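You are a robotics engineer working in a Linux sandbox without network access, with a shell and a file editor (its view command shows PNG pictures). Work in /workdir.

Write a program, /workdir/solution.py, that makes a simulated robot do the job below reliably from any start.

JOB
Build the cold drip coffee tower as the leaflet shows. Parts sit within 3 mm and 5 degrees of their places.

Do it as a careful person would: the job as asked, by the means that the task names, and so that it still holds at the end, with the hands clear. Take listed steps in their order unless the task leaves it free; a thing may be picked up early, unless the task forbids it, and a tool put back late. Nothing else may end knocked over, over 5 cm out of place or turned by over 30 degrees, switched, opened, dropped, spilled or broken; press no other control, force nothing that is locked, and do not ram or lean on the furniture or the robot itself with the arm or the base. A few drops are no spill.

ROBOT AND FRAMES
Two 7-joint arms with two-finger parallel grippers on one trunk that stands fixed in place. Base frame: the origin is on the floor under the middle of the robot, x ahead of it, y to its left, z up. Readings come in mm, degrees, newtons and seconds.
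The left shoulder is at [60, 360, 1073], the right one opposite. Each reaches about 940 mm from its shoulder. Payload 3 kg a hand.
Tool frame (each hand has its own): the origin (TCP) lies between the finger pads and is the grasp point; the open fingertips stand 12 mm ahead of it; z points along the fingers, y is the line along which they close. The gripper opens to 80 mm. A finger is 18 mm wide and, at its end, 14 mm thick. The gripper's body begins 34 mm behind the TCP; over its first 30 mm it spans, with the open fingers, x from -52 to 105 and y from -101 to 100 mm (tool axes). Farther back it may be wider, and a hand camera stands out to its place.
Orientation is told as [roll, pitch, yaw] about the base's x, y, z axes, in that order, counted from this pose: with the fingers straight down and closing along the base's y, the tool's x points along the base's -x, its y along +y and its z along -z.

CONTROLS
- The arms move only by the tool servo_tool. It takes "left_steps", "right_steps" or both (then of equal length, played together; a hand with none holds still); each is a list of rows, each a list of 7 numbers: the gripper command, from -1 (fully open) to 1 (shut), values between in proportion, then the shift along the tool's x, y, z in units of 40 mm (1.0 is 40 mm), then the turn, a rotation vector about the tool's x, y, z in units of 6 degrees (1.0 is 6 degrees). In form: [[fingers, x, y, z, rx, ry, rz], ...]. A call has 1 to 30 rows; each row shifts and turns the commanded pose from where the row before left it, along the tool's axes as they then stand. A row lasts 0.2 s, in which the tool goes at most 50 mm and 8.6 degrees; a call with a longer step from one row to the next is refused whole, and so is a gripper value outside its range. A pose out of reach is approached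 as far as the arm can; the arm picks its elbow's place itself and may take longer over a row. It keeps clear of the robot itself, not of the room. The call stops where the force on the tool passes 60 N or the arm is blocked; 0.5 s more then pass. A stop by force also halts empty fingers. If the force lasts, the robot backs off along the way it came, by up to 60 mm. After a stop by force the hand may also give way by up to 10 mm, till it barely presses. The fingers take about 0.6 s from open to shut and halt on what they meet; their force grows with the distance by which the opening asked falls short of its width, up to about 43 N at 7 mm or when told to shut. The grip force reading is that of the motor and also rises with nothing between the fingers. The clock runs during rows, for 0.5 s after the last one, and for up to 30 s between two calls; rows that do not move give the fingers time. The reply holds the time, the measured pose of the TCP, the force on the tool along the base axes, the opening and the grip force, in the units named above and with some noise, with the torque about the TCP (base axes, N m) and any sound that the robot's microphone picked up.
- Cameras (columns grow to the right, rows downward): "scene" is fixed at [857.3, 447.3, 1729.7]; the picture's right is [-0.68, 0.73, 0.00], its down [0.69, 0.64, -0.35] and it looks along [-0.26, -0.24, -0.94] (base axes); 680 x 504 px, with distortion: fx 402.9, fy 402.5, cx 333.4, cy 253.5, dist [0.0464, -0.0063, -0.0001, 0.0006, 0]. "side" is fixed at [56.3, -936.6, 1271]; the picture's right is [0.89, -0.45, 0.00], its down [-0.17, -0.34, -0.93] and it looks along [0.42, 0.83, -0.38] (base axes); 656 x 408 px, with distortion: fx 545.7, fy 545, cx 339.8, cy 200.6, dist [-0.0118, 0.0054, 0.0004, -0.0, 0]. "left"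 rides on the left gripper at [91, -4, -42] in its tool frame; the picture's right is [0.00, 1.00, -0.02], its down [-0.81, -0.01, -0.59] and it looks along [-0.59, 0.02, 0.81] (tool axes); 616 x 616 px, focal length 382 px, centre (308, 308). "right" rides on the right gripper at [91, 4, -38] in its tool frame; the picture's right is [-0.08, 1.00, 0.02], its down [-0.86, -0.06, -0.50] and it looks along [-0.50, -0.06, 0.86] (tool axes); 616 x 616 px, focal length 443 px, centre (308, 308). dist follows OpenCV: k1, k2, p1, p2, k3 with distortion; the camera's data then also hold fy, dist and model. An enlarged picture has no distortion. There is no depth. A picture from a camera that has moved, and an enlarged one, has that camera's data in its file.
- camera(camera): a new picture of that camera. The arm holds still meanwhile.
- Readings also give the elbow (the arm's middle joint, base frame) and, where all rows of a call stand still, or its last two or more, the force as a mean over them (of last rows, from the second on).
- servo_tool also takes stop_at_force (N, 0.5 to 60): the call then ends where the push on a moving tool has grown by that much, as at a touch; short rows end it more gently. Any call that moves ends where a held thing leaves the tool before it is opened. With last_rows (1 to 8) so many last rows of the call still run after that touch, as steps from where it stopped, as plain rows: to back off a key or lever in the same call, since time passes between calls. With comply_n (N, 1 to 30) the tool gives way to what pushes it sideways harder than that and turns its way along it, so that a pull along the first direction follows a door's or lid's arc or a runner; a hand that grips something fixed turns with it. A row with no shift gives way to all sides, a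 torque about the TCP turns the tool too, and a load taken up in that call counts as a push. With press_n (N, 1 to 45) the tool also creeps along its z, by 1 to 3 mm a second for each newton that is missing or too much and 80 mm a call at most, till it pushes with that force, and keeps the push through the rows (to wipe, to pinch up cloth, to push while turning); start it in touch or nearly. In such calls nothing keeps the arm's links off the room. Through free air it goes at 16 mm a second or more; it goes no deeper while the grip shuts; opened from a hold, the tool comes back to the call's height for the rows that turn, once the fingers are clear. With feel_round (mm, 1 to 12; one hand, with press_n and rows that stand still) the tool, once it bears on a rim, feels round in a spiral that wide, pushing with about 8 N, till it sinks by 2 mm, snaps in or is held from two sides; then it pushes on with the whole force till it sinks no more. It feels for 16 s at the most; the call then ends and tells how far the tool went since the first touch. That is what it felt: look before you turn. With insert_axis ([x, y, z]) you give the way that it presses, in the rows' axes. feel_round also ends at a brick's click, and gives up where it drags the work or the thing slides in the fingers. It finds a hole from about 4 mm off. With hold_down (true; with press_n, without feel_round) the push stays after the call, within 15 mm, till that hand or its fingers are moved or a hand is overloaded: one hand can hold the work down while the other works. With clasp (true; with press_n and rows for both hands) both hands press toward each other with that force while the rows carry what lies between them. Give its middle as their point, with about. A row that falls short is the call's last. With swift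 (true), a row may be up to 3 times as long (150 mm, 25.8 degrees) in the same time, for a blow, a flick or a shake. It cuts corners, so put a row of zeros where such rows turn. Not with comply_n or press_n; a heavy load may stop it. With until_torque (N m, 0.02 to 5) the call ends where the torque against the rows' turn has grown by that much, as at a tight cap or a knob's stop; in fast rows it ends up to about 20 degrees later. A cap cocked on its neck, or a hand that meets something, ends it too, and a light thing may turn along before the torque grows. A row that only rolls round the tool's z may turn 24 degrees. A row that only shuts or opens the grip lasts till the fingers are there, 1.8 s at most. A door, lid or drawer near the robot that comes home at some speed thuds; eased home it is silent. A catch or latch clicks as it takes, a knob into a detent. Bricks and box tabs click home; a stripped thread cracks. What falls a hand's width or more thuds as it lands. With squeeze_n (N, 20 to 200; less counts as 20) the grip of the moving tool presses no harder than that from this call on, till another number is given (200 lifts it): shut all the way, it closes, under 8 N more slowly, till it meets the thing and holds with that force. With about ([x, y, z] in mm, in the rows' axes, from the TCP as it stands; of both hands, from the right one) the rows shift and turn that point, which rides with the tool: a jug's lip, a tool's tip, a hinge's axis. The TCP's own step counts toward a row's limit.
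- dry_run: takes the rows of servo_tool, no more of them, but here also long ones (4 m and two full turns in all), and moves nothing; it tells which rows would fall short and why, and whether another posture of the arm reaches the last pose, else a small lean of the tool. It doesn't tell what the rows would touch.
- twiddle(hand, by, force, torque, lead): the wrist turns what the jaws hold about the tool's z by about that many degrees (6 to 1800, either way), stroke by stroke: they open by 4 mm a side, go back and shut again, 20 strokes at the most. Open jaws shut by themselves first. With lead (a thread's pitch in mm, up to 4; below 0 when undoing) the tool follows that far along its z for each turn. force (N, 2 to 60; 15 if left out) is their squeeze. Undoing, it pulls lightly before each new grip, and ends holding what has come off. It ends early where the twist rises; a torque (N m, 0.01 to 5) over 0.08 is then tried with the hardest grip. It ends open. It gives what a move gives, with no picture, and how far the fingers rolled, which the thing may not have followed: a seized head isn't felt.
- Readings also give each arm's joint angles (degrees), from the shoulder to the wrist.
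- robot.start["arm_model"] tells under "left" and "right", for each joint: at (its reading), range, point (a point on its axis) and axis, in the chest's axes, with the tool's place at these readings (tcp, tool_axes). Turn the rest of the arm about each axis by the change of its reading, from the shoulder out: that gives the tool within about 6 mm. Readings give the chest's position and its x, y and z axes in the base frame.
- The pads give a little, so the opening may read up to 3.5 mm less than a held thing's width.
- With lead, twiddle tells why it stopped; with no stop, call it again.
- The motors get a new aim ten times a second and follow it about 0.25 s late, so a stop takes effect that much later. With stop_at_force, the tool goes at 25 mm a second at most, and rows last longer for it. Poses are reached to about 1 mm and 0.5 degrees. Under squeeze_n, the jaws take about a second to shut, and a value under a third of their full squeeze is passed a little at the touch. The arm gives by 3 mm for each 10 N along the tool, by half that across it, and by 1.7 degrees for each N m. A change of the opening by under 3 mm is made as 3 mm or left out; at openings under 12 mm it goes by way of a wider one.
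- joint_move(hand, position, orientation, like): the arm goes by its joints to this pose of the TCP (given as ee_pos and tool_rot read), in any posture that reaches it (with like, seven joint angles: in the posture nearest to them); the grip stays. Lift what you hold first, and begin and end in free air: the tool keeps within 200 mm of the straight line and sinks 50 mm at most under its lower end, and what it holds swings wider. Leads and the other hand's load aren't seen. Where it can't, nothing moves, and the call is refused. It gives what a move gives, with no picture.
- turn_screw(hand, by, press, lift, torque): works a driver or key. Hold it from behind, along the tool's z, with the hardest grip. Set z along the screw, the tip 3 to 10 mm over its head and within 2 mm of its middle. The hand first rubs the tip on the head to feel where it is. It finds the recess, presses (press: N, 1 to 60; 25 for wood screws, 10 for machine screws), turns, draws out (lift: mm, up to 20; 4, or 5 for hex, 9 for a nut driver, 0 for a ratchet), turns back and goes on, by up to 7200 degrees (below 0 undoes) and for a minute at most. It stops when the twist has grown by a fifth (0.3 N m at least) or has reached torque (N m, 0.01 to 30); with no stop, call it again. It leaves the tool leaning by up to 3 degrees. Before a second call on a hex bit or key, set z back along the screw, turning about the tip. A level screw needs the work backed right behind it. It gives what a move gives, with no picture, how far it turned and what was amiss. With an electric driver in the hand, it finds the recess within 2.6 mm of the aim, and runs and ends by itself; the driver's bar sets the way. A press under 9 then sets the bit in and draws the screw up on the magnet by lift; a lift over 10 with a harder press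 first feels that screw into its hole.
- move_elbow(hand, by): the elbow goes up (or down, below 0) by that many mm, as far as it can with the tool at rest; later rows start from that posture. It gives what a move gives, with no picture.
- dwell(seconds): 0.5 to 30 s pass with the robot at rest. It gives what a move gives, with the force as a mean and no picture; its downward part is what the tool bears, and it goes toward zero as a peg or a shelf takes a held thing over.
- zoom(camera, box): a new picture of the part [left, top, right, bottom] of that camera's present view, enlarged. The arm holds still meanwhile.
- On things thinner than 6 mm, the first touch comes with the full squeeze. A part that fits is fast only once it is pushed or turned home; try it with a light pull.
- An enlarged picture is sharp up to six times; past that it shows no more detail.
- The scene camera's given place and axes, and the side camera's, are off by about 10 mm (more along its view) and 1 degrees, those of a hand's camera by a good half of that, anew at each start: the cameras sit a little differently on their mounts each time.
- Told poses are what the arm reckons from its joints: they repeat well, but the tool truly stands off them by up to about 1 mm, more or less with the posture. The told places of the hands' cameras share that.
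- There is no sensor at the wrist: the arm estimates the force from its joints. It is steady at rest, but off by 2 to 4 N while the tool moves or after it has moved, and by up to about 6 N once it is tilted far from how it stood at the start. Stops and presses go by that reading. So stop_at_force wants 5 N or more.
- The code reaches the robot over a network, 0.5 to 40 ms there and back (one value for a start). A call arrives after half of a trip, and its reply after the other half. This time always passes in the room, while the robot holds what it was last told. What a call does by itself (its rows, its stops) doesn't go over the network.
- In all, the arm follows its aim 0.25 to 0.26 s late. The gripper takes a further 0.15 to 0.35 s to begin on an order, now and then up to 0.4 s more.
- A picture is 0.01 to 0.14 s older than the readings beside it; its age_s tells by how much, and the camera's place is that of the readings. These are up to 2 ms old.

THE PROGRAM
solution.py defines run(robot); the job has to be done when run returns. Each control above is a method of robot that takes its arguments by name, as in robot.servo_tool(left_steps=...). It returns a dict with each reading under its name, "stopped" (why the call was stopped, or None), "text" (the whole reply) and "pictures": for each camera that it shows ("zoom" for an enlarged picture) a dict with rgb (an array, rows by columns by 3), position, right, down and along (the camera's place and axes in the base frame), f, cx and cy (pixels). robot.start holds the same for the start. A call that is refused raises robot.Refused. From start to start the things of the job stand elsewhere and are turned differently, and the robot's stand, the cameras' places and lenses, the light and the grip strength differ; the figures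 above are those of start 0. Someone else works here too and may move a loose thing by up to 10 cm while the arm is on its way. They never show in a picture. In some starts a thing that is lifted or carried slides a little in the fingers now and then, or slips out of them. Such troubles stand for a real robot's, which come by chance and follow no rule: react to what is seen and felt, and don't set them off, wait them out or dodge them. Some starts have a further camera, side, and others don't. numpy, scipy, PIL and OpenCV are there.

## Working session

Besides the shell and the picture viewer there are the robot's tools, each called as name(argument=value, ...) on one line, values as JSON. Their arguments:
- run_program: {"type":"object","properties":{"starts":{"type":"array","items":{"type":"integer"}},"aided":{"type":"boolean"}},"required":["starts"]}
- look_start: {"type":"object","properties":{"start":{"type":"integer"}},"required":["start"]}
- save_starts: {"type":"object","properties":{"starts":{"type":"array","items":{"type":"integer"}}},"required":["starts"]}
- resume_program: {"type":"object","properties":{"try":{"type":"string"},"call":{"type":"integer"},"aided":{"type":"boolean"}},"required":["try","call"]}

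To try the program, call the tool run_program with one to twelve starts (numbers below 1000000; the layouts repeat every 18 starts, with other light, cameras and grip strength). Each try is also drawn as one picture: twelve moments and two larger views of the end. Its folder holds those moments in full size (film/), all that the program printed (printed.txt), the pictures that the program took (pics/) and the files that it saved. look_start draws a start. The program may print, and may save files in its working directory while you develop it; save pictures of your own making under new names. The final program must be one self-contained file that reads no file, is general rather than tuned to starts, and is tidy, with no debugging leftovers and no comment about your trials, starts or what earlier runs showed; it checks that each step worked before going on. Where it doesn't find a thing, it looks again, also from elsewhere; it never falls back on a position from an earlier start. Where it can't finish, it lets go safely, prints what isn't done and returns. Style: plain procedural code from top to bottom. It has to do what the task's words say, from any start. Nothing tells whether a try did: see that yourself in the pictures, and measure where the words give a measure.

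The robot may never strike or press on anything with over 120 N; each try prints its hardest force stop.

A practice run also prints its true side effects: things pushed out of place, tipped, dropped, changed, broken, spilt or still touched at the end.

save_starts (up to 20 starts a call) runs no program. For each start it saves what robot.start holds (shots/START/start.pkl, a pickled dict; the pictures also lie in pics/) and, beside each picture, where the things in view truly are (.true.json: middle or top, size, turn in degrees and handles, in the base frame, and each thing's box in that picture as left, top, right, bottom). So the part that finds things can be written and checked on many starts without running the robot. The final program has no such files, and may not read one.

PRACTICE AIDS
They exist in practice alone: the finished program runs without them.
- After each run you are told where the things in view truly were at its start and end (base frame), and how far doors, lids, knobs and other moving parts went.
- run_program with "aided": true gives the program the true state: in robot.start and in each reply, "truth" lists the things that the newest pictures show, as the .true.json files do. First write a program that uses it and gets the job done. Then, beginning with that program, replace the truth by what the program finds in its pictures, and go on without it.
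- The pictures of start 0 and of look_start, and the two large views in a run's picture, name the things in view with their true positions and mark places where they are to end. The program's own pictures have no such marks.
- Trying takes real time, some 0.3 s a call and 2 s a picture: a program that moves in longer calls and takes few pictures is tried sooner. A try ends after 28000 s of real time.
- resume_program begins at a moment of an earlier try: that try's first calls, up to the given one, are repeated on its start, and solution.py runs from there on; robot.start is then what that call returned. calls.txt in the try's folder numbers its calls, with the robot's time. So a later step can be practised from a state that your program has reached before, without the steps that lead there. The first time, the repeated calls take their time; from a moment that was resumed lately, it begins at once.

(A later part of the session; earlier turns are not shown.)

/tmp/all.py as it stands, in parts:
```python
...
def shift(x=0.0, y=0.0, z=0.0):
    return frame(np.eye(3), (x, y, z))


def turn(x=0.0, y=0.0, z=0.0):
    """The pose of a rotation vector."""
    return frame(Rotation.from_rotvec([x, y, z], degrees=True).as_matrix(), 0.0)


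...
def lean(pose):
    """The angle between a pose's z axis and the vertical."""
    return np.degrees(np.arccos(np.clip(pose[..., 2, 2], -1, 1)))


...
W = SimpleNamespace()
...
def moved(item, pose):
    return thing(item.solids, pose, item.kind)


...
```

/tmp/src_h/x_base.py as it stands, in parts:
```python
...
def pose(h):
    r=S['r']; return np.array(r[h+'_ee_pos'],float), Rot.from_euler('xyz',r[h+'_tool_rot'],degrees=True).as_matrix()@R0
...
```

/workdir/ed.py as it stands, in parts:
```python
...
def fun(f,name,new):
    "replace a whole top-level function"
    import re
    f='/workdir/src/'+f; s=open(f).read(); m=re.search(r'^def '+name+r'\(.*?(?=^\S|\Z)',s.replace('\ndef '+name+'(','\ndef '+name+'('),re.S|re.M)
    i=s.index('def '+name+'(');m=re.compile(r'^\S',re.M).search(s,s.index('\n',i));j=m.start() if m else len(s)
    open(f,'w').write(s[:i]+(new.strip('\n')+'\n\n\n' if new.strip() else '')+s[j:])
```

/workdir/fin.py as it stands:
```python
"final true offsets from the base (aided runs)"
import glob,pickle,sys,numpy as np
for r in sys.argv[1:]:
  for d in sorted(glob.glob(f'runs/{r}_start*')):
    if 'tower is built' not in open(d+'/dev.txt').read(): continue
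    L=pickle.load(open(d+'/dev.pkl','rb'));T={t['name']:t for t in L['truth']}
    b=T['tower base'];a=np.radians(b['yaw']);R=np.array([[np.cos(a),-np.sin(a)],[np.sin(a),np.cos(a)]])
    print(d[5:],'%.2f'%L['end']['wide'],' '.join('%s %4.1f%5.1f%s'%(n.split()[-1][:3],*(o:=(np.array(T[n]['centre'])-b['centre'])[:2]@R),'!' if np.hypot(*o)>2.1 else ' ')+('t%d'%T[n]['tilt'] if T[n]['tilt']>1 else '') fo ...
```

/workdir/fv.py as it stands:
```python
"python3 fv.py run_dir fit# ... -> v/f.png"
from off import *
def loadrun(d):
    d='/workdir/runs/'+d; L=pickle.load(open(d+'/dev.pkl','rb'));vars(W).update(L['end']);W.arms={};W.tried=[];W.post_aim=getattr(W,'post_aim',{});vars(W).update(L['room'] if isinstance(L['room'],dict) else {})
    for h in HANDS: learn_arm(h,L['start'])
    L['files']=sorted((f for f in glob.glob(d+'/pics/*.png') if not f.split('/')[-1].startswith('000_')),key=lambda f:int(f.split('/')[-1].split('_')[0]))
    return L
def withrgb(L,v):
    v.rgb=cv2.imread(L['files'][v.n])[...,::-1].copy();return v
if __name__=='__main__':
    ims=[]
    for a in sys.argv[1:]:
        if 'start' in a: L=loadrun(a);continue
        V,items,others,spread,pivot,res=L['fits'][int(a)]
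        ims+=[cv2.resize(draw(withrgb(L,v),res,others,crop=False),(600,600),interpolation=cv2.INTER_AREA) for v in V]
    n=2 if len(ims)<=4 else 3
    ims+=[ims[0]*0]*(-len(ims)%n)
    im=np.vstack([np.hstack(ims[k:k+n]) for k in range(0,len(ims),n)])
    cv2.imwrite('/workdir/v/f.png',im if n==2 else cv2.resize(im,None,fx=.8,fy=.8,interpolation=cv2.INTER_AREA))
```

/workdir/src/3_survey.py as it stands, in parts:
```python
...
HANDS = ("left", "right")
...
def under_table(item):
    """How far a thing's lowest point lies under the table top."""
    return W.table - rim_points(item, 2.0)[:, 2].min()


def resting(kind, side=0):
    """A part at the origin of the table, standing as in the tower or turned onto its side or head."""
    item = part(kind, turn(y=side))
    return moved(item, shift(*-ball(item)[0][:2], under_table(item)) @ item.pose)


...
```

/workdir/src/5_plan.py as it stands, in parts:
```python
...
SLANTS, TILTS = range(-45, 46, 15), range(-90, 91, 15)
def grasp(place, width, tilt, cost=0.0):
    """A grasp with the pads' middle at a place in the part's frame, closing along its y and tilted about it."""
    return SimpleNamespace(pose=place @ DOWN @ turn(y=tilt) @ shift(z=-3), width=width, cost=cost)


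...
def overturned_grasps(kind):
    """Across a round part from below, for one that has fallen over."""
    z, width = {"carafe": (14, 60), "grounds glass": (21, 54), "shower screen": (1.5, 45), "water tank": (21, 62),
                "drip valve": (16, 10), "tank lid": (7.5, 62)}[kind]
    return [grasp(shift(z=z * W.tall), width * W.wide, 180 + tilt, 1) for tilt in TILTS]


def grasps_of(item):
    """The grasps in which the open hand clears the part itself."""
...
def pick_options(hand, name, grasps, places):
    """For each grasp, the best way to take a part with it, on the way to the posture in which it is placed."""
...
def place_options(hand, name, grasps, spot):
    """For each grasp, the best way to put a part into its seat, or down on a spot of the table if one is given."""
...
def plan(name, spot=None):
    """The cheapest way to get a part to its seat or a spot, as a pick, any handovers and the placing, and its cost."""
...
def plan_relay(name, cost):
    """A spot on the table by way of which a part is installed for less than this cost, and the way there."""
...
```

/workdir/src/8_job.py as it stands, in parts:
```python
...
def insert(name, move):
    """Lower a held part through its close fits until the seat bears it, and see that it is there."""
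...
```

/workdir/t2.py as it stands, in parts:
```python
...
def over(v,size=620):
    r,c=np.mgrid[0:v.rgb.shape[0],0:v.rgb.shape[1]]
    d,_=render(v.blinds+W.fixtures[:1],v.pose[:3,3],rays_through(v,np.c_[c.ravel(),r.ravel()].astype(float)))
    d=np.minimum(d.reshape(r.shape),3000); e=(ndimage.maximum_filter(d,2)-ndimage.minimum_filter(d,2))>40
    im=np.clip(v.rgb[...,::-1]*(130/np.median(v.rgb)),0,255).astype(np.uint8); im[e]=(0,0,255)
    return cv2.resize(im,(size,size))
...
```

```bash
cd /workdir && export OMP_NUM_THREADS=1 && grep "LIKEL\|^S" runs/037_start158/dev.txt | head -8 | cut -c1-170; cat > t20.py <<'EOF'
from fv import *
L=loadrun('037_start158')
name='shower screen'
item=W.items[name];print(item.pose,under_table(item))
G=grasps_of(item);print(len(G))
for hand in HANDS:
    pl=place_options(hand,name,G,None)
    pk=pick_options(hand,name,G,pl)
    for g,a,b in zip(G,pk,pl): print(hand,g.pose[:3,3],round(180-lean(g.pose)),round(g.width),'pick %.1f place %.1f'%(a.cost,b.cost))
# in the open, for several yaws
for yaw in range(0,360,45):
    it=resting(name,127);W.items[name]=moved(it,shift(620,280)@turn(z=yaw)@it.pose)
    t0=time.time();way,c=plan(name);print(yaw,round(c,1),[(m.hand[0],round(180-lean(m.grasp.pose)),round(m.grasp.width),round(m.cost,1)) for m in way],round(time.time()-t0,1))
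EOF
python3 t20.py | grep -v "pick inf place inf"
```

```text
   LIKELIEST#0 shower screen ['s3', 'l4'] sh 0.63 n 153 [661.    9.1 726.9] lean 127 ([667.0, 13.0, 728.0], 129)
   LIKELIEST#1 shower screen ['s3', 'l4', 'r5'] sh 0.68 n 162 [666.6  16.1 724.6] lean 128 ([667.0, 13.0, 728.0], 129)
SURVEY table 716.1 wide 0.941 tall 0.886 {'base': [711.0, 119.0], 'first up': [733.0, 69.0], 'second u': [689.0, 169.0], 'pale she': [711.0, 119.0], 'dark she': [695.0, 4
Setback: no free way was found for the shower screen
   LIKELIEST#2 shower screen ['s9', 'r10'] sh 0.65 n 130 [665.1  14.8 725.3] lean 128 ([667.0, 13.0, 728.0], 129)
   LIKELIEST#3 shower screen ['s9', 'r10', 'r11'] sh 0.70 n 158 [665.7  13.  727.4] lean 127 ([667.0, 13.0, 728.0], 129)
Setback: no free way was found for the shower screen
   LIKELIEST#4 shower screen ['s15', 'r16'] sh 0.74 n 121 [666.4  14.1 725.5] lean 130 ([667.0, 13.0, 728.0], 129)
[[ -0.35   0.82   0.45 660.9 ]
 [  0.5    0.57  -0.65  23.37]
 [ -0.79   0.    -0.61 734.22]
 [  0.     0.     0.     1.  ]] 0.01328787462159653
26
left [-1.5   0.   31.75] 30 7 pick inf place 4.0
left [-0.78  0.   31.33] 15 7 pick inf place 3.8
left [ 0.78  0.   31.33] 15 7 pick inf place 3.8
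left [ 1.5   0.   31.75] 30 7 pick inf place 3.8
left [ 2.12  0.   31.15] 45 7 pick inf place 4.7
left [ 2.6   0.   29.56] 60 7 pick inf place 6.4
right [-2.6   0.   29.56] 60 7 pick inf place 9.2
right [-2.12  0.   31.15] 45 7 pick inf place 5.2
right [-1.5   0.   31.75] 30 7 pick inf place 4.1
right [-0.78  0.   31.33] 15 7 pick inf place 4.1
right [ 0.78  0.   31.33] 15 7 pick inf place 4.2
right [ 1.5   0.   31.75] 30 7 pick inf place 4.2
right [ 2.12  0.   31.15] 45 7 pick inf place 5.1
right [ 2.6   0.   29.56] 60 7 pick inf place 7.1
0 9.0 [('l', 120, 42, 0.9), ('r', 15, 7, 2.5), ('r', 15, 7, 4.1)] 1.1
45 9.1 [('l', 105, 42, 1.3), ('r', 15, 7, 2.3), ('r', 15, 7, 4.1)] 1.4
90 8.8 [('l', 135, 42, 0.9), ('r', 15, 7, 2.4), ('r', 15, 7, 4.1)] 1.1
135 9.0 [('l', 135, 42, 0.7), ('r', 15, 7, 2.7), ('r', 15, 7, 4.1)] 1.0
180 9.1 [('l', 135, 42, 0.9), ('r', 15, 7, 2.7), ('r', 15, 7, 4.1)] 1.4
225 9.3 [('l', 135, 42, 1.0), ('r', 15, 7, 2.7), ('r', 15, 7, 4.1)] 1.3
270 8.7 [('l', 120, 42, 0.7), ('r', 15, 7, 2.4), ('r', 15, 7, 4.1)] 1.0
315 8.8 [('l', 120, 42, 0.7), ('r', 15, 7, 2.5), ('r', 15, 7, 4.1)] 1.1
```

```bash
cd /workdir && export OMP_NUM_THREADS=1 && cat > /tmp/e.py <<'EOF'
import sys; sys.path.insert(0,'/workdir')
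from ed import *
fun('5_plan.py','overturned_grasps','''def overturned_grasps(kind):
    """For a round part that has fallen over: across it from below, and the screen also by the faces of its plate."""
    z, width = {"carafe": (14, 60), "grounds glass": (21, 54), "shower screen": (1.5, 45), "water tank": (21, 62),
                "drip valve": (16, 10), "tank lid": (7.5, 62)}[kind]
    grasps = [grasp(shift(z=z * W.tall), width * W.wide, 180 + tilt, 1) for tilt in TILTS]
    if kind == "shower screen":
        edge = shift(3.5 * W.wide + 12.5, 0, z * W.tall) @ turn(y=90)
        grasps += [grasp(edge @ turn(z=roll), 3 * W.tall, 0, 3) for roll in (-90, 90)]
    return grasps
''')
EOF
python3 /tmp/e.py; cat > t20.py <<'EOF'
from fv import *
L=loadrun('037_start158')
name='shower screen'
item=W.items[name]
G=grasps_of(item);print(len(G))
for hand in HANDS:
    pl=place_options(hand,name,G,None)
    pk=pick_options(hand,name,G,pl)
    for g,a,b in zip(G,pk,pl): print(hand,g.pose[:3,3],round(180-lean(g.pose)),round(g.width),'pick %.1f place %.1f'%(a.cost,b.cost))
way,c=plan(name);print(round(c,1),[(m.hand[0],round(180-lean(m.grasp.pose)),round(m.grasp.width),round(m.cost,1)) for m in way])
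s,way=plan_relay(name,c);print(s,[(m.hand[0],round(180-lean(m.grasp.pose)),round(m.grasp.width),round(m.cost,1)) for m in way])
EOF
python3 t20.py | grep -v "pick inf"
```

```text
28
inf []
None []
```

```bash
cd /workdir && cat > /tmp/e.py <<'EOF'
import sys; sys.path.insert(0,'/workdir')
from ed import *
fun('5_plan.py','overturned_grasps','''def overturned_grasps(kind):
    """Across a round part from below, for one that has fallen over."""
    z, width = {"carafe": (14, 60), "grounds glass": (21, 54), "shower screen": (1.5, 45), "water tank": (21, 62),
                "drip valve": (16, 10), "tank lid": (7.5, 62)}[kind]
    return [grasp(shift(z=z * W.tall), width * W.wide, 180 + tilt, 1) for tilt in TILTS]
''')
EOF
python3 /tmp/e.py; ./build.sh
```

```text
2168 solution.py
```

run_program(starts=[155,159,161,162,163,164,165,166,167,168,169,170], aided=true)

```text
start 155: the program ran to its end; ended at 789 s after 576 calls; force stops 0; side effects: none; picture: runs/038_start155/film.png
truly, at the start (base frame, mm): tower base middle [780.0, 151.0, 787.0], turned -141.0 degrees; tower upright middle [662.0, 363.0, 780.0], turned 19.0 degrees; tower upright middle [734.0, 494.0, 780.0], turned -7.0 degrees; pale shelf middle [614.0, 153.0, 781.0], turned -136.0 degrees; dark shelf middle [813.0, 361.0, 781.0], turned -95.0 degrees; glass carafe middle [854.0, 34.0, 814.0], turned -74.0 degrees; grounds glass middle [572.0, 13.0, 803.0], turned 70.0 degrees; shower screen middle [705.0, 26.0, 787.0], turned -16.0 degrees; water tank middle [614.0, -103.0, 814.0], turned 115.0 degrees; drip valve middle [726.0, -106.0, 836.0], turned 137.0 degrees; tank lid middle [778.0, 2.0, 783.0], turned -164.0 degrees; washing-up liquid middle [840.0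, -116.0, 883.0], turned 123.0 degrees; door lever middle [341.0, 661.0, 987.0], turned to -0.0 degrees (shut 0.0, open 40.0); valve holder middle [726.0, -106.0, 787.0], turned -70.0 degrees; knock rod middle [681.0, -322.0, 729.0], turned -119.0 degrees
truly, at the end (base frame, mm): tower base middle [780.0, 151.0, 787.0], turned -142.0 degrees; tower upright middle [739.0, 119.0, 886.0], turned 38.0 degrees; tower upright middle [821.0, 183.0, 886.0], turned 38.0 degrees; pale shelf middle [779.0, 151.0, 892.0], turned 38.0 degrees; dark shelf middle [780.0, 151.0, 980.0], turned -141.0 degrees; glass carafe middle [781.0, 151.0, 835.0], turned -106.0 degrees; grounds glass middle [779.0, 152.0, 916.0], turned 77.0 degrees; shower screen middle [779.0, 150.0, 939.0], turned -23.0 degrees; water tank middle [781.0, 151.0, 1016.0], turned 139.0 degrees; drip valve middle [781.0, 151.0, 1027.0], turned 155.0 degrees; tank lid middle [781.0, 150.0, 1058.0], turned -141.0 degrees; door lever middle [341.0, 661.0, 987.0], turned to -0.0 degrees (shut 0.0, open 40.0)
truly, parts that move: door lever turns from 0 (shut) to 40 (open) degrees: -0 at the start, -0 to -0 on the way, -0 at the end
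['LAY_DOWN carafe l[-1,0,75 t30 v w43]0.3 t 121.7 state 1 call 60', 'Setback: the dark shelf is not where it was', 'The tower is built.']

start 159: the program ran to its end; ended at 856 s after 575 calls; force stops 0; side effects: none; picture: runs/038_start159/film.png
truly, at the start (base frame, mm): tower base middle [710.0, 300.0, 805.0], turned -86.0 degrees; tower upright middle [626.0, 428.0, 797.0], turned 12.0 degrees; tower upright middle [606.0, 590.0, 797.0], turned -1.0 degrees; pale shelf middle [816.0, 451.0, 798.0], turned 87.0 degrees; dark shelf middle [583.0, 222.0, 798.0], turned -50.0 degrees; glass carafe middle [553.0, -120.0, 836.0], turned 16.0 degrees; grounds glass middle [627.0, -4.0, 823.0], turned -38.0 degrees; shower screen middle [560.0, 76.0, 805.0], turned -134.0 degrees; water tank middle [690.0, 142.0, 836.0], turned -59.0 degrees; drip valve middle [814.0, 75.0, 861.0], turned -38.0 degrees; tank lid middle [736.0, -44.0, 801.0], turned -99.0 degrees; door lever middle [303.0, 756.0, 1059.0], turned to -0.0 degrees (shut 0.0, open 40.0); spray bottle middle [923.0, -65.0, 931.0], turned -41.0 degrees; knock box middle [794.0, -273.0, 812.0], turned -96.0 degrees; valve holder middle [814.0, 75.0, 805.0], turned -94.0 degrees
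truly, at the end (base frame, mm): tower base middle [710.0, 300.0, 805.0], turned -86.0 degrees; tower upright middle [714.0, 242.0, 918.0], turned -86.0 degrees; tower upright middle [706.0, 358.0, 918.0], turned -86.0 degrees; pale shelf middle [710.0, 300.0, 924.0], turned 94.0 degrees; dark shelf middle [710.0, 299.0, 1024.0], turned -86.0 degrees; glass carafe middle [711.0, 299.0, 859.0], turned 50.0 degrees; grounds glass middle [710.0, 301.0, 951.0], turned -5.0 degrees; shower screen middle [709.0, 301.0, 977.0], turned -70.0 degrees; water tank middle [711.0, 299.0, 1065.0], turned -39.0 degrees; drip valve middle [711.0, 299.0, 1077.0], turned -34.0 degrees; tank lid middle [712.0, 298.0, 1113.0], turned -64.0 degrees; door lever middle [303.0, 756.0, 1059.0], turned to -0.0 degrees (shut 0.0, open 40.0)
truly, parts that move: door lever turns from 0 (shut) to 40 (open) degrees: -0 at the start, -0 to -0 on the way, -0 at the end
['Setback: the pale shelf is not where it was', 'The tower is built.']

start 161: the program ran to its end; ended at 801 s after 587 calls; force stops 0; side effects: none; picture: runs/038_start161/film.png
truly, at the start (base frame, mm): tower base middle [768.0, 26.0, 841.0], turned 174.0 degrees; tower upright middle [675.0, 247.0, 831.0], turned 8.0 degrees; tower upright middle [753.0, 390.0, 831.0], turned 11.0 degrees; pale shelf middle [579.0, 51.0, 833.0], turned -93.0 degrees; dark shelf middle [867.0, 226.0, 833.0], turned -96.0 degrees; glass carafe middle [628.0, -107.0, 874.0], turned -63.0 degrees; grounds glass middle [668.0, -236.0, 860.0], turned 167.0 degrees; shower screen middle [740.0, -302.0, 841.0], turned -173.0 degrees; water tank middle [811.0, -253.0, 875.0], turned -160.0 degrees; drip valve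 middle [813.0, -146.0, 903.0], turned -176.0 degrees; tank lid middle [575.0, -190.0, 836.0], turned 30.0 degrees; door lever middle [362.0, 583.0, 1094.0], turned to -0.0 degrees (shut 0.0, open 40.0); valve holder middle [813.0, -146.0, 841.0], turned -84.0 degrees
truly, at the end (base frame, mm): tower base middle [768.0, 26.0, 841.0], turned 174.0 degrees; tower upright middle [826.0, 20.0, 966.0], turned -6.0 degrees; tower upright middle [710.0, 32.0, 966.0], turned -6.0 degrees; pale shelf middle [769.0, 27.0, 973.0], turned 174.0 degrees; dark shelf middle [768.0, 26.0, 1084.0], turned 174.0 degrees; glass carafe middle [768.0, 25.0, 901.0], turned -113.0 degrees; grounds glass middle [768.0, 27.0, 1003.0], turned -49.0 degrees; shower screen middle [769.0, 27.0, 1032.0], turned -140.0 degrees; water tank middle [768.0, 26.0, 1129.0], turned -91.0 degrees; drip valve middle [768.0, 27.0, 1143.0], turned 168.0 degrees; tank lid middle [769.0, 26.0, 1183.0], turned -7.0 degrees; door lever middle [362.0, 583.0, 1094.0], turned to -0.0 degrees (shut 0.0, open 40.0); door middle [52.0, 580.0, 1071.0], turned to 0.0 degrees (shut 0.0, open 100.0)
truly, parts that move: door lever turns from 0 (shut) to 40 (open) degrees: -0 at the start, -0 to -0 on the way, -0 at the end; door turns from 0 (shut) to 100 (open) degrees: 0 at the start, 0 to 0 on the way, 0 at the end
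['Setback: the dark shelf has slid in the fingers', 'The tower is built.']

start 162: the program ran to its end; ended at 771 s after 564 calls; force stops 0; side effects: none; picture: runs/038_start162/film.png
truly, at the start (base frame, mm): tower base middle [718.0, 95.0, 704.0], turned -94.0 degrees; tower upright middle [663.0, 351.0, 696.0], turned -3.0 degrees; tower upright middle [621.0, 432.0, 696.0], turned -7.0 degrees; pale shelf middle [896.0, 431.0, 697.0], turned -3.0 degrees; dark shelf middle [564.0, 81.0, 697.0], turned -92.0 degrees; glass carafe middle [638.0, 223.0, 731.0], turned 110.0 degrees; grounds glass middle [551.0, -39.0, 720.0], turned -7.0 degrees; shower screen middle [815.0, -113.0, 704.0], turned -76.0 degrees; water tank middle [576.0, -165.0, 732.0], turned -131.0 degrees; drip valve middle [787.0, -39.0, 755.0], turned 66.0 degrees; tank lid middle [653.0, -63.0, 700.0], turned -168.0 degrees; knock rod middle [608.0, -353.0, 724.0], turned -83.0 degrees; knock box middle [745.0, -355.0, 755.0], turned -112.0 degrees; valve holder middle [787.0, -39.0, 704.0], turned -72.0 degrees; door lever middle [327.0, 640.0, 982.0], turned to -0.0 degrees (shut 0.0, open 40.0)
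truly, at the end (base frame, mm): tower base middle [718.0, 94.0, 704.0], turned -94.0 degrees; tower upright middle [714.0, 41.0, 805.0], turned -94.0 degrees; tower upright middle [722.0, 148.0, 805.0], turned -94.0 degrees; pale shelf middle [718.0, 94.0, 811.0], turned -94.0 degrees; dark shelf middle [719.0, 94.0, 901.0], turned -94.0 degrees; glass carafe middle [718.0, 94.0, 753.0], turned 76.0 degrees; grounds glass middle [718.0, 94.0, 836.0], turned 34.0 degrees; shower screen middle [718.0, 94.0, 859.0], turned 25.0 degrees; water tank middle [719.0, 94.0, 937.0], turned -90.0 degrees; drip valve middle [719.0, 94.0, 949.0], turned 74.0 degrees; tank lid middle [719.0, 94.0, 981.0], turned -157.0 degrees; door lever middle [327.0, 640.0, 982.0], turned to -0.0 degrees (shut 0.0, open 40.0); knock rod middle [608.0, -353.0, 724.0], turned -83.0 degrees
truly, parts that move: door lever turns from 0 (shut) to 40 (open) degrees: -0 at the start, -0 to -0 on the way, -0 at the end
['The tower is built.']

start 163: the program ran to its end; ended at 847 s after 613 calls; force stops 0; side effects: none; picture: runs/038_start163/film.png
truly, at the start (base frame, mm): tower base middle [753.0, 114.0, 652.0], turned -160.0 degrees; tower upright middle [662.0, 320.0, 645.0], turned 1.0 degrees; tower upright middle [654.0, 421.0, 645.0], turned 10.0 degrees; pale shelf middle [595.0, 192.0, 646.0], turned -79.0 degrees; dark shelf middle [825.0, 291.0, 646.0], turned -83.0 degrees; glass carafe middle [705.0, -4.0, 679.0], turned 44.0 degrees; grounds glass middle [567.0, 20.0, 668.0], turned 119.0 degrees; shower screen middle [870.0, -132.0, 652.0], turned -40.0 degrees; water tank middle [622.0, -146.0, 679.0], turned -73.0 degrees; drip valve middle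 [816.0, -74.0, 701.0], turned 96.0 degrees; tank lid middle [717.0, -162.0, 648.0], turned -158.0 degrees; knock rod middle [635.0, -340.0, 695.0], turned -112.0 degrees; valve holder middle [816.0, -74.0, 652.0], turned -90.0 degrees; door lever middle [388.0, 615.0, 941.0], turned to -0.0 degrees (shut 0.0, open 40.0); knock box middle [822.0, -375.0, 726.0], turned -83.0 degrees
truly, at the end (base frame, mm): tower base middle [752.0, 114.0, 652.0], turned -160.0 degrees; tower upright middle [801.0, 132.0, 751.0], turned 20.0 degrees; tower upright middle [703.0, 96.0, 751.0], turned 20.0 degrees; pale shelf middle [751.0, 114.0, 757.0], turned 20.0 degrees; dark shelf middle [752.0, 114.0, 844.0], turned 20.0 degrees; glass carafe middle [752.0, 115.0, 700.0], turned -57.0 degrees; grounds glass middle [751.0, 114.0, 780.0], turned 63.0 degrees; shower screen middle [751.0, 114.0, 803.0], turned -138.0 degrees; water tank middle [753.0, 115.0, 879.0], turned -53.0 degrees; drip valve middle [753.0, 115.0, 890.0], turned 131.0 degrees; tank lid middle [752.0, 115.0, 922.0], turned -112.0 degrees; door lever middle [388.0, 615.0, 941.0], turned to -0.0 degrees (shut 0.0, open 40.0); knock rod middle [635.0, -340.0, 695.0], turned -112.0 degrees; door middle [122.0, 609.0, 921.0], turned to 0.0 degrees (shut 0.0, open 100.0)
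truly, parts that move: door lever turns from 0 (shut) to 40 (open) degrees: -0 at the start, -0 to -0 on the way, -0 at the end; door turns from 0 (shut) to 100 (open) degrees: 0 at the start, 0 to 0 on the way, 0 at the end
['LAY_DOWN shower screen r[2,0,31 t45 ^ w6]2.5 t 134.0 state 1 call 63', 'Setback: the grounds glass slipped out of the fingers', 'The tower is built.']

start 164: the program ran to its end; ended at 731 s after 526 calls; force stops 0; side effects: none; picture: runs/038_start164/film.png
truly, at the start (base frame, mm): tower base middle [730.0, 77.0, 777.0], turned 113.0 degrees; tower upright middle [659.0, 332.0, 770.0], turned 1.0 degrees; tower upright middle [684.0, 437.0, 770.0], turned -27.0 degrees; pale shelf middle [573.0, 119.0, 770.0], turned -65.0 degrees; dark shelf middle [850.0, 241.0, 770.0], turned -71.0 degrees; glass carafe middle [670.0, -110.0, 806.0], turned -56.0 degrees; grounds glass middle [621.0, -219.0, 794.0], turned -92.0 degrees; shower screen middle [579.0, -96.0, 777.0], turned -108.0 degrees; water tank middle [890.0, -262.0, 807.0], turned -174.0 degrees; drip valve middle [848.0, -39.0, 830.0], turned 133.0 degrees; tank lid middle [733.0, -203.0, 773.0], turned -78.0 degrees; tumbler middle [899.0, 466.0, 811.0], turned 62.0 degrees; door lever middle [373.0, 618.0, 1058.0], turned to -0.0 degrees (shut 0.0, open 40.0)
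truly, at the end (base frame, mm): tower base middle [730.0, 77.0, 777.0], turned 113.0 degrees; tower upright middle [755.0, 18.0, 884.0], turned -67.0 degrees; tower upright middle [704.0, 137.0, 884.0], turned -67.0 degrees; pale shelf middle [730.0, 78.0, 890.0], turned -67.0 degrees; dark shelf middle [730.0, 77.0, 984.0], turned -67.0 degrees; glass carafe middle [730.0, 77.0, 828.0], turned -22.0 degrees; grounds glass middle [730.0, 77.0, 916.0], turned -84.0 degrees; shower screen middle [729.0, 77.0, 940.0], turned -67.0 degrees; water tank middle [731.0, 77.0, 1023.0], turned -136.0 degrees; drip valve middle [731.0, 77.0, 1035.0], turned 124.0 degrees; tank lid middle [731.0, 77.0, 1069.0], turned -10.0 degrees; door lever middle [373.0, 618.0, 1058.0], turned to -0.0 degrees (shut 0.0, open 40.0)
truly, parts that move: door lever turns from 0 (shut) to 40 (open) degrees: -0 at the start, -0 to -0 on the way, -0 at the end; door turns from 0 (shut) to 100 (open) degrees: 0 at the start, 0 to 0 on the way, 0 at the end
['The tower is built.']

start 165: the program ran to its end; ended at 847 s after 624 calls; force stops 0; side effects: none; picture: runs/038_start165/film.png
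truly, at the start (base frame, mm): tower base middle [799.0, -36.0, 769.0], turned -95.0 degrees; tower upright middle [616.0, 67.0, 759.0], turned -95.0 degrees; tower upright middle [812.0, 342.0, 759.0], turned -36.0 degrees; pale shelf middle [771.0, 227.0, 761.0], turned -1.0 degrees; dark shelf middle [809.0, 125.0, 761.0], turned 12.0 degrees; glass carafe middle [659.0, -108.0, 801.0], turned 80.0 degrees; grounds glass middle [605.0, -267.0, 788.0], turned -149.0 degrees; shower screen middle [704.0, -339.0, 769.0], turned 76.0 degrees; water tank middle [684.0, -198.0, 802.0], turned -170.0 degrees; drip valve middle [810.0, -192.0, 829.0], turned 164.0 degrees; tank lid middle [873.0, -365.0, 764.0], turned -42.0 degrees; valve holder middle [810.0, -192.0, 769.0], turned -93.0 degrees; knock rod middle [641.0, -617.0, 811.0], turned -113.0 degrees; knock box middle [849.0, -556.0, 844.0], turned -65.0 degrees
truly, at the end (base frame, mm): tower base middle [799.0, -35.0, 769.0], turned -95.0 degrees; tower upright middle [804.0, 26.0, 890.0], turned -95.0 degrees; tower upright middle [794.0, -97.0, 890.0], turned 85.0 degrees; pale shelf middle [799.0, -35.0, 897.0], turned -95.0 degrees; dark shelf middle [799.0, -35.0, 1005.0], turned 85.0 degrees; glass carafe middle [799.0, -35.0, 827.0], turned 121.0 degrees; grounds glass middle [798.0, -35.0, 926.0], turned -123.0 degrees; shower screen middle [799.0, -35.0, 954.0], turned 180.0 degrees; water tank middle [799.0, -36.0, 1048.0], turned 170.0 degrees; drip valve middle [799.0, -35.0, 1062.0], turned 161.0 degrees; tank lid middle [799.0, -36.0, 1100.0], turned -2.0 degrees; knock rod middle [641.0, -617.0, 811.0], turned -113.0 degrees
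truly, parts that move: door turns from 0 (shut) to 100 (open) degrees: 0 at the start, 0 to 0 on the way, 0 at the end
['Setback: the first upright slipped out of the fingers', 'Setback: the second upright has slid in the fingers', 'Setback: the dark shelf has slid in the fingers', 'The tower is built.']

start 166: the program ran to its end; ended at 980 s after 659 calls; force stops 0; side effects: none; picture: runs/038_start166/film.png
truly, at the start (base frame, mm): tower base middle [724.0, 144.0, 864.0], turned -87.0 degrees; tower upright middle [683.0, 364.0, 855.0], turned 24.0 degrees; tower upright middle [685.0, 490.0, 855.0], turned 13.0 degrees; pale shelf middle [887.0, 503.0, 856.0], turned -97.0 degrees; dark shelf middle [581.0, 152.0, 856.0], turned 83.0 degrees; glass carafe middle [573.0, -54.0, 896.0], turned -161.0 degrees; grounds glass middle [690.0, -74.0, 883.0], turned 113.0 degrees; shower screen middle [812.0, -169.0, 864.0], turned -56.0 degrees; water tank middle [837.0, 177.0, 897.0], turned 104.0 degrees; drip valve middle [827.0, -92.0, 924.0], turned -13.0 degrees; tank lid middle [717.0, -179.0, 859.0], turned -123.0 degrees; valve holder middle [827.0, -92.0, 864.0], turned -105.0 degrees; knock box middle [714.0, -387.0, 833.0], turned -77.0 degrees; knock rod middle [539.0, -384.0, 799.0], turned -122.0 degrees
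truly, at the end (base frame, mm): tower base middle [725.0, 144.0, 864.0], turned -87.0 degrees; tower upright middle [728.0, 79.0, 984.0], turned 93.0 degrees; tower upright middle [721.0, 208.0, 984.0], turned -87.0 degrees; pale shelf middle [724.0, 144.0, 991.0], turned 93.0 degrees; dark shelf middle [725.0, 143.0, 1097.0], turned -87.0 degrees; glass carafe middle [725.0, 144.0, 922.0], turned -102.0 degrees; grounds glass middle [725.0, 144.0, 1019.0], turned 116.0 degrees; shower screen middle [725.0, 144.0, 1047.0], turned -98.0 degrees; water tank middle [725.0, 143.0, 1140.0], turned 108.0 degrees; drip valve middle [724.0, 143.0, 1153.0], turned -10.0 degrees; tank lid middle [724.0, 143.0, 1191.0], turned -74.0 degrees
truly, parts that move: door lever turns from 0 (shut) to 40 (open) degrees: -0 at the start, -0 to -0 on the way, -0 at the end
['LAY_DOWN shower screen r[0,0,35 t15 v w7]2.8 t 152.2 state 1 call 71', 'LAY_DOWN water tank l[0,0,86 t15 v w68]0.2 t 209.1 state 3 call 99', 'Setback: the carafe is not where it was', 'The tower is built.']

start 167: the program ran to its end; ended at 853 s after 627 calls; force stops 0; side effects: none; picture: runs/038_start167/film.png
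truly, at the start (base frame, mm): tower base middle [804.0, 32.0, 770.0], turned 172.0 degrees; tower upright middle [696.0, 262.0, 761.0], turned -6.0 degrees; tower upright middle [684.0, 370.0, 761.0], turned -21.0 degrees; pale shelf middle [595.0, 37.0, 762.0], turned -90.0 degrees; dark shelf middle [799.0, 165.0, 762.0], turned -177.0 degrees; glass carafe middle [635.0, -130.0, 804.0], turned -136.0 degrees; grounds glass middle [736.0, -156.0, 790.0], turned -89.0 degrees; shower screen middle [594.0, -268.0, 770.0], turned 104.0 degrees; water tank middle [817.0, -210.0, 805.0], turned 63.0 degrees; drip valve middle [832.0, -122.0, 833.0], turned -146.0 degrees; tank lid middle [747.0, -305.0, 765.0], turned 142.0 degrees; door lever middle [349.0, 619.0, 1097.0], turned to -0.0 degrees (shut 0.0, open 40.0); knock rod middle [685.0, -546.0, 809.0], turned -122.0 degrees; valve holder middle [832.0, -122.0, 770.0], turned -91.0 degrees
truly, at the end (base frame, mm): tower base middle [803.0, 32.0, 770.0], turned 172.0 degrees; tower upright middle [740.0, 40.0, 896.0], turned -8.0 degrees; tower upright middle [867.0, 22.0, 896.0], turned -8.0 degrees; pale shelf middle [803.0, 31.0, 903.0], turned 172.0 degrees; dark shelf middle [804.0, 31.0, 1014.0], turned 172.0 degrees; glass carafe middle [803.0, 33.0, 831.0], turned -159.0 degrees; grounds glass middle [803.0, 31.0, 933.0], turned 23.0 degrees; shower screen middle [802.0, 31.0, 962.0], turned 126.0 degrees; water tank middle [805.0, 32.0, 1059.0], turned 104.0 degrees; drip valve middle [805.0, 32.0, 1073.0], turned -139.0 degrees; tank lid middle [804.0, 32.0, 1113.0], turned -152.0 degrees; door lever middle [349.0, 619.0, 1097.0], turned to -0.0 degrees (shut 0.0, open 40.0)
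truly, parts that move: door lever turns from 0 (shut) to 40 (open) degrees: -0 at the start, -0 to -0 on the way, -0 at the end; door turns from 0 (shut) to 100 (open) degrees: 0 at the start, 0 to 0 on the way, 0 at the end
['Setback: the water tank is not where it was', 'The tower is built.']

start 168: the program ran to its end; ended at 821 s after 587 calls; force stops 0; side effects: none; picture: runs/038_start168/film.png
truly, at the start (base frame, mm): tower base middle [622.0, 362.0, 851.0], turned -175.0 degrees; tower upright middle [700.0, 206.0, 843.0], turned 53.0 degrees; tower upright middle [689.0, 664.0, 843.0], turned 21.0 degrees; pale shelf middle [590.0, 546.0, 844.0], turned 16.0 degrees; dark shelf middle [759.0, 520.0, 844.0], turned -105.0 degrees; glass carafe middle [591.0, -65.0, 882.0], turned -106.0 degrees; grounds glass middle [730.0, -4.0, 869.0], turned 24.0 degrees; shower screen middle [532.0, 244.0, 851.0], turned 7.0 degrees; water tank middle [841.0, 27.0, 882.0], turned -156.0 degrees; drip valve middle [824.0, 185.0, 907.0], turned 139.0 degrees; tank lid middle [568.0, 138.0, 847.0], turned 68.0 degrees; knock rod middle [633.0, -244.0, 808.0], turned -47.0 degrees; valve holder middle [824.0, 185.0, 851.0], turned -66.0 degrees
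truly, at the end (base frame, mm): tower base middle [622.0, 364.0, 851.0], turned -175.0 degrees; tower upright middle [681.0, 369.0, 964.0], turned 5.0 degrees; tower upright middle [564.0, 358.0, 964.0], turned 5.0 degrees; pale shelf middle [622.0, 363.0, 971.0], turned -175.0 degrees; dark shelf middle [623.0, 363.0, 1071.0], turned 5.0 degrees; glass carafe middle [622.0, 363.0, 905.0], turned -86.0 degrees; grounds glass middle [622.0, 363.0, 998.0], turned 89.0 degrees; shower screen middle [622.0, 363.0, 1024.0], turned -47.0 degrees; water tank middle [624.0, 363.0, 1111.0], turned -165.0 degrees; drip valve middle [623.0, 364.0, 1124.0], turned 137.0 degrees; tank lid middle [623.0, 364.0, 1160.0], turned 43.0 degrees
truly, parts that move: door lever turns from 0 (shut) to 40 (open) degrees: -0 at the start, -0 to -0 on the way, -0 at the end
['The tower is built.']

start 169: the program ran to its end; ended at 977 s after 686 calls; force stops 0; side effects: none; picture: runs/038_start169/film.png
truly, at the start (base frame, mm): tower base middle [724.0, -15.0, 752.0], turned 106.0 degrees; tower upright middle [671.0, 329.0, 743.0], turned 9.0 degrees; tower upright middle [762.0, 430.0, 743.0], turned 13.0 degrees; pale shelf middle [594.0, 170.0, 744.0], turned 95.0 degrees; dark shelf middle [786.0, 162.0, 744.0], turned 12.0 degrees; glass carafe middle [656.0, -163.0, 783.0], turned -62.0 degrees; grounds glass middle [571.0, -44.0, 770.0], turned -88.0 degrees; shower screen middle [909.0, -240.0, 752.0], turned -25.0 degrees; water tank middle [735.0, -159.0, 784.0], turned 160.0 degrees; drip valve middle [857.0, -77.0, 810.0], turned -145.0 degrees; tank lid middle [630.0, -259.0, 747.0], turned 77.0 degrees; knock rod middle [580.0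, -439.0, 780.0], turned -87.0 degrees; door lever middle [358.0, 632.0, 1058.0], turned to -0.0 degrees (shut 0.0, open 40.0); valve holder middle [857.0, -77.0, 752.0], turned -90.0 degrees; knock box middle [797.0, -446.0, 812.0], turned -44.0 degrees
truly, at the end (base frame, mm): tower base middle [724.0, -15.0, 752.0], turned 106.0 degrees; tower upright middle [708.0, 43.0, 868.0], turned -74.0 degrees; tower upright middle [741.0, -73.0, 868.0], turned -74.0 degrees; pale shelf middle [725.0, -14.0, 875.0], turned 106.0 degrees; dark shelf middle [724.0, -15.0, 978.0], turned -74.0 degrees; glass carafe middle [725.0, -14.0, 808.0], turned -63.0 degrees; grounds glass middle [724.0, -14.0, 903.0], turned -86.0 degrees; shower screen middle [725.0, -14.0, 930.0], turned 80.0 degrees; water tank middle [724.0, -15.0, 1020.0], turned 146.0 degrees; drip valve middle [725.0, -15.0, 1033.0], turned -55.0 degrees; tank lid middle [724.0, -14.0, 1070.0], turned 125.0 degrees; door lever middle [358.0, 632.0, 1058.0], turned to -0.0 degrees (shut 0.0, open 40.0); knock rod middle [580.0, -439.0, 780.0], turned -87.0 degrees
truly, parts that move: door lever turns from 0 (shut) to 40 (open) degrees: -0 at the start, -0 to -0 on the way, -0 at the end
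['LAY_DOWN drip valve l[6,0,126 t90 ^ w12]0.9 t 138.1 state 1 call 62', 'Setback: the second upright has slid in the fingers', 'Setback: the carafe is not where it was', 'Setback: the drip valve slipped out of the fingers', 'The tower is built.']

start 170: the program ran to its end; ended at 859 s after 613 calls; force stops 0; side effects: none; picture: runs/038_start170/film.png
truly, at the start (base frame, mm): tower base middle [714.0, 189.0, 818.0], turned -95.0 degrees; tower upright middle [672.0, 369.0, 810.0], turned -13.0 degrees; tower upright middle [663.0, 472.0, 810.0], turned -13.0 degrees; pale shelf middle [581.0, 220.0, 811.0], turned -114.0 degrees; dark shelf middle [836.0, 380.0, 811.0], turned 95.0 degrees; glass carafe middle [853.0, -18.0, 847.0], turned 130.0 degrees; grounds glass middle [739.0, -43.0, 835.0], turned 96.0 degrees; shower screen middle [586.0, -26.0, 818.0], turned 100.0 degrees; water tank middle [600.0, -168.0, 848.0], turned 156.0 degrees; drip valve middle [837.0, 132.0, 872.0], turned 51.0 degrees; tank lid middle [785.0, -176.0, 813.0], turned 120.0 degrees; knock box middle [752.0, -364.0, 822.0], turned -139.0 degrees; door lever middle [341.0, 729.0, 1075.0], turned to -0.0 degrees (shut 0.0, open 40.0); knock rod middle [652.0, -413.0, 790.0], turned -59.0 degrees
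truly, at the end (base frame, mm): tower base middle [714.0, 190.0, 818.0], turned -95.0 degrees; tower upright middle [709.0, 128.0, 927.0], turned -95.0 degrees; tower upright middle [719.0, 251.0, 927.0], turned -95.0 degrees; pale shelf middle [714.0, 190.0, 933.0], turned 85.0 degrees; dark shelf middle [714.0, 190.0, 1029.0], turned 86.0 degrees; glass carafe middle [714.0, 190.0, 870.0], turned 140.0 degrees; grounds glass middle [714.0, 189.0, 959.0], turned 107.0 degrees; shower screen middle [715.0, 189.0, 984.0], turned 141.0 degrees; water tank middle [714.0, 190.0, 1069.0], turned -149.0 degrees; drip valve middle [714.0, 190.0, 1081.0], turned 179.0 degrees; tank lid middle [715.0, 190.0, 1115.0], turned -169.0 degrees; door lever middle [341.0, 729.0, 1075.0], turned to -0.0 degrees (shut 0.0, open 40.0)
truly, parts that move: door lever turns from 0 (shut) to 40 (open) degrees: -0 at the start, -0 to -0 on the way, -0 at the end
['LAY_DOWN drip valve l[6,0,118 t90 ^ w12]1.0 t 135.5 state 1 call 59', 'Setback: the dark shelf is not where it was', 'The tower is built.']
```

```bash
cd /workdir && cat build.sh && grep -n "note(" src/*.py && wc -l src/*.py && export OMP_NUM_THREADS=1 && python3 fin.py 038 2>&1 | tail -40
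```

```text
#!/bin/bash
cd /workdir; cat src/[0-9]_*.py > solution.py; [ "$1" = final ] || cat src/dev.py >> solution.py; python3 -c "import solution" && wc -l solution.py
src/8_job.py:137:        note("before release", name, move)
src/8_job.py:165:    note("after release", name, move)
src/dev.py:56:def note(tag, name, move):
   241 src/1_shapes.py
   212 src/2_vision.py
   274 src/3_survey.py
   313 src/4_arms.py
   335 src/5_plan.py
   129 src/6_moves.py
   244 src/7_sight.py
   307 src/8_job.py
   113 src/dev.py
    43 src/x_base.py
    19 src/x_feel.py
    33 src/x_kin.py
    17 src/x_ref.py
    12 src/x_wr.py
  2292 total
038_start155 0.90 car -0.8  0.6  she  0.8 -0.6  gla  0.2 -1.4  scr  1.4  0.2  she  0.0  0.0  tan -0.8  0.6  val -0.8  0.6  lid -0.2  1.4 
038_start159 1.00 car  1.1  0.9  she  0.0  0.0  gla -1.0  0.1  scr -1.1 -0.9  she  1.0 -0.1  tan  1.1  0.9  val  1.1  0.9  lid  2.1  1.9!
038_start161 1.00 car -0.1  1.0  she -0.9 -1.1  gla  0.1 -1.0  scr -0.9 -1.1  she  0.0  0.0  tan  0.0  0.0  val  0.1 -1.0  lid -1.0 -0.1 
038_start162 0.92 car  0.0  0.0  she  0.0  0.0  gla  0.0  0.0  scr  0.0  0.0  she -0.1  1.0  tan -0.1  1.0  val -0.1  1.0  lid -0.1  1.0 
038_start163 0.90 car -0.3 -0.9  she  0.9 -0.3  gla  0.9 -0.3  scr  0.9 -0.3  she  0.0  0.0  tan -1.3 -0.6  val -1.3 -0.6  lid -0.3 -0.9 
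038_start164 1.12 car  0.0  0.0  she  0.9 -0.4  gla  0.0  0.0  scr  0.4  0.9  she  0.0  0.0  tan -0.4 -0.9  val -0.4 -0.9  lid -0.4 -0.9 
038_start165 1.06 car  0.0  0.0  she  0.0  0.0  gla  0.1 -1.0  scr  0.0  0.0  she  0.0  0.0  tan  1.0  0.1  val  0.0  0.0  lid  1.0  0.1 
038_start166 1.11 car  0.0  0.0  she -0.1 -1.0  gla  0.0  0.0  scr  0.0  0.0  she  1.0 -0.1  tan  1.0 -0.1  val  0.9 -1.1  lid  0.9 -1.1 
038_start167 1.10 car  0.1 -1.0  she -0.1  1.0  gla -0.1  1.0  scr  0.9  1.1  she -1.1  0.9  tan -2.0 -0.3  val -2.0 -0.3  lid -1.0 -0.1 
038_start168 1.01 car  0.1  1.0  she  0.1  1.0  gla  0.1  1.0  scr  0.1  1.0  she -0.9  1.1  tan -1.9  1.2! val -1.0  0.1  lid -1.0  0.1 
038_start169 1.04 car  0.7 -1.2  she  0.7 -1.2  gla  1.0 -0.3  scr  0.7 -1.2  she  0.0  0.0  tan  0.0  0.0  val -0.3 -1.0  lid  1.0 -0.3 
038_start170 1.06 car  0.0  0.0  she  0.0  0.0  gla  1.0  0.1  scr  0.9  1.1  she  0.0  0.0  tan  0.0  0.0  val  0.0  0.0  lid -0.1  1.0 
```

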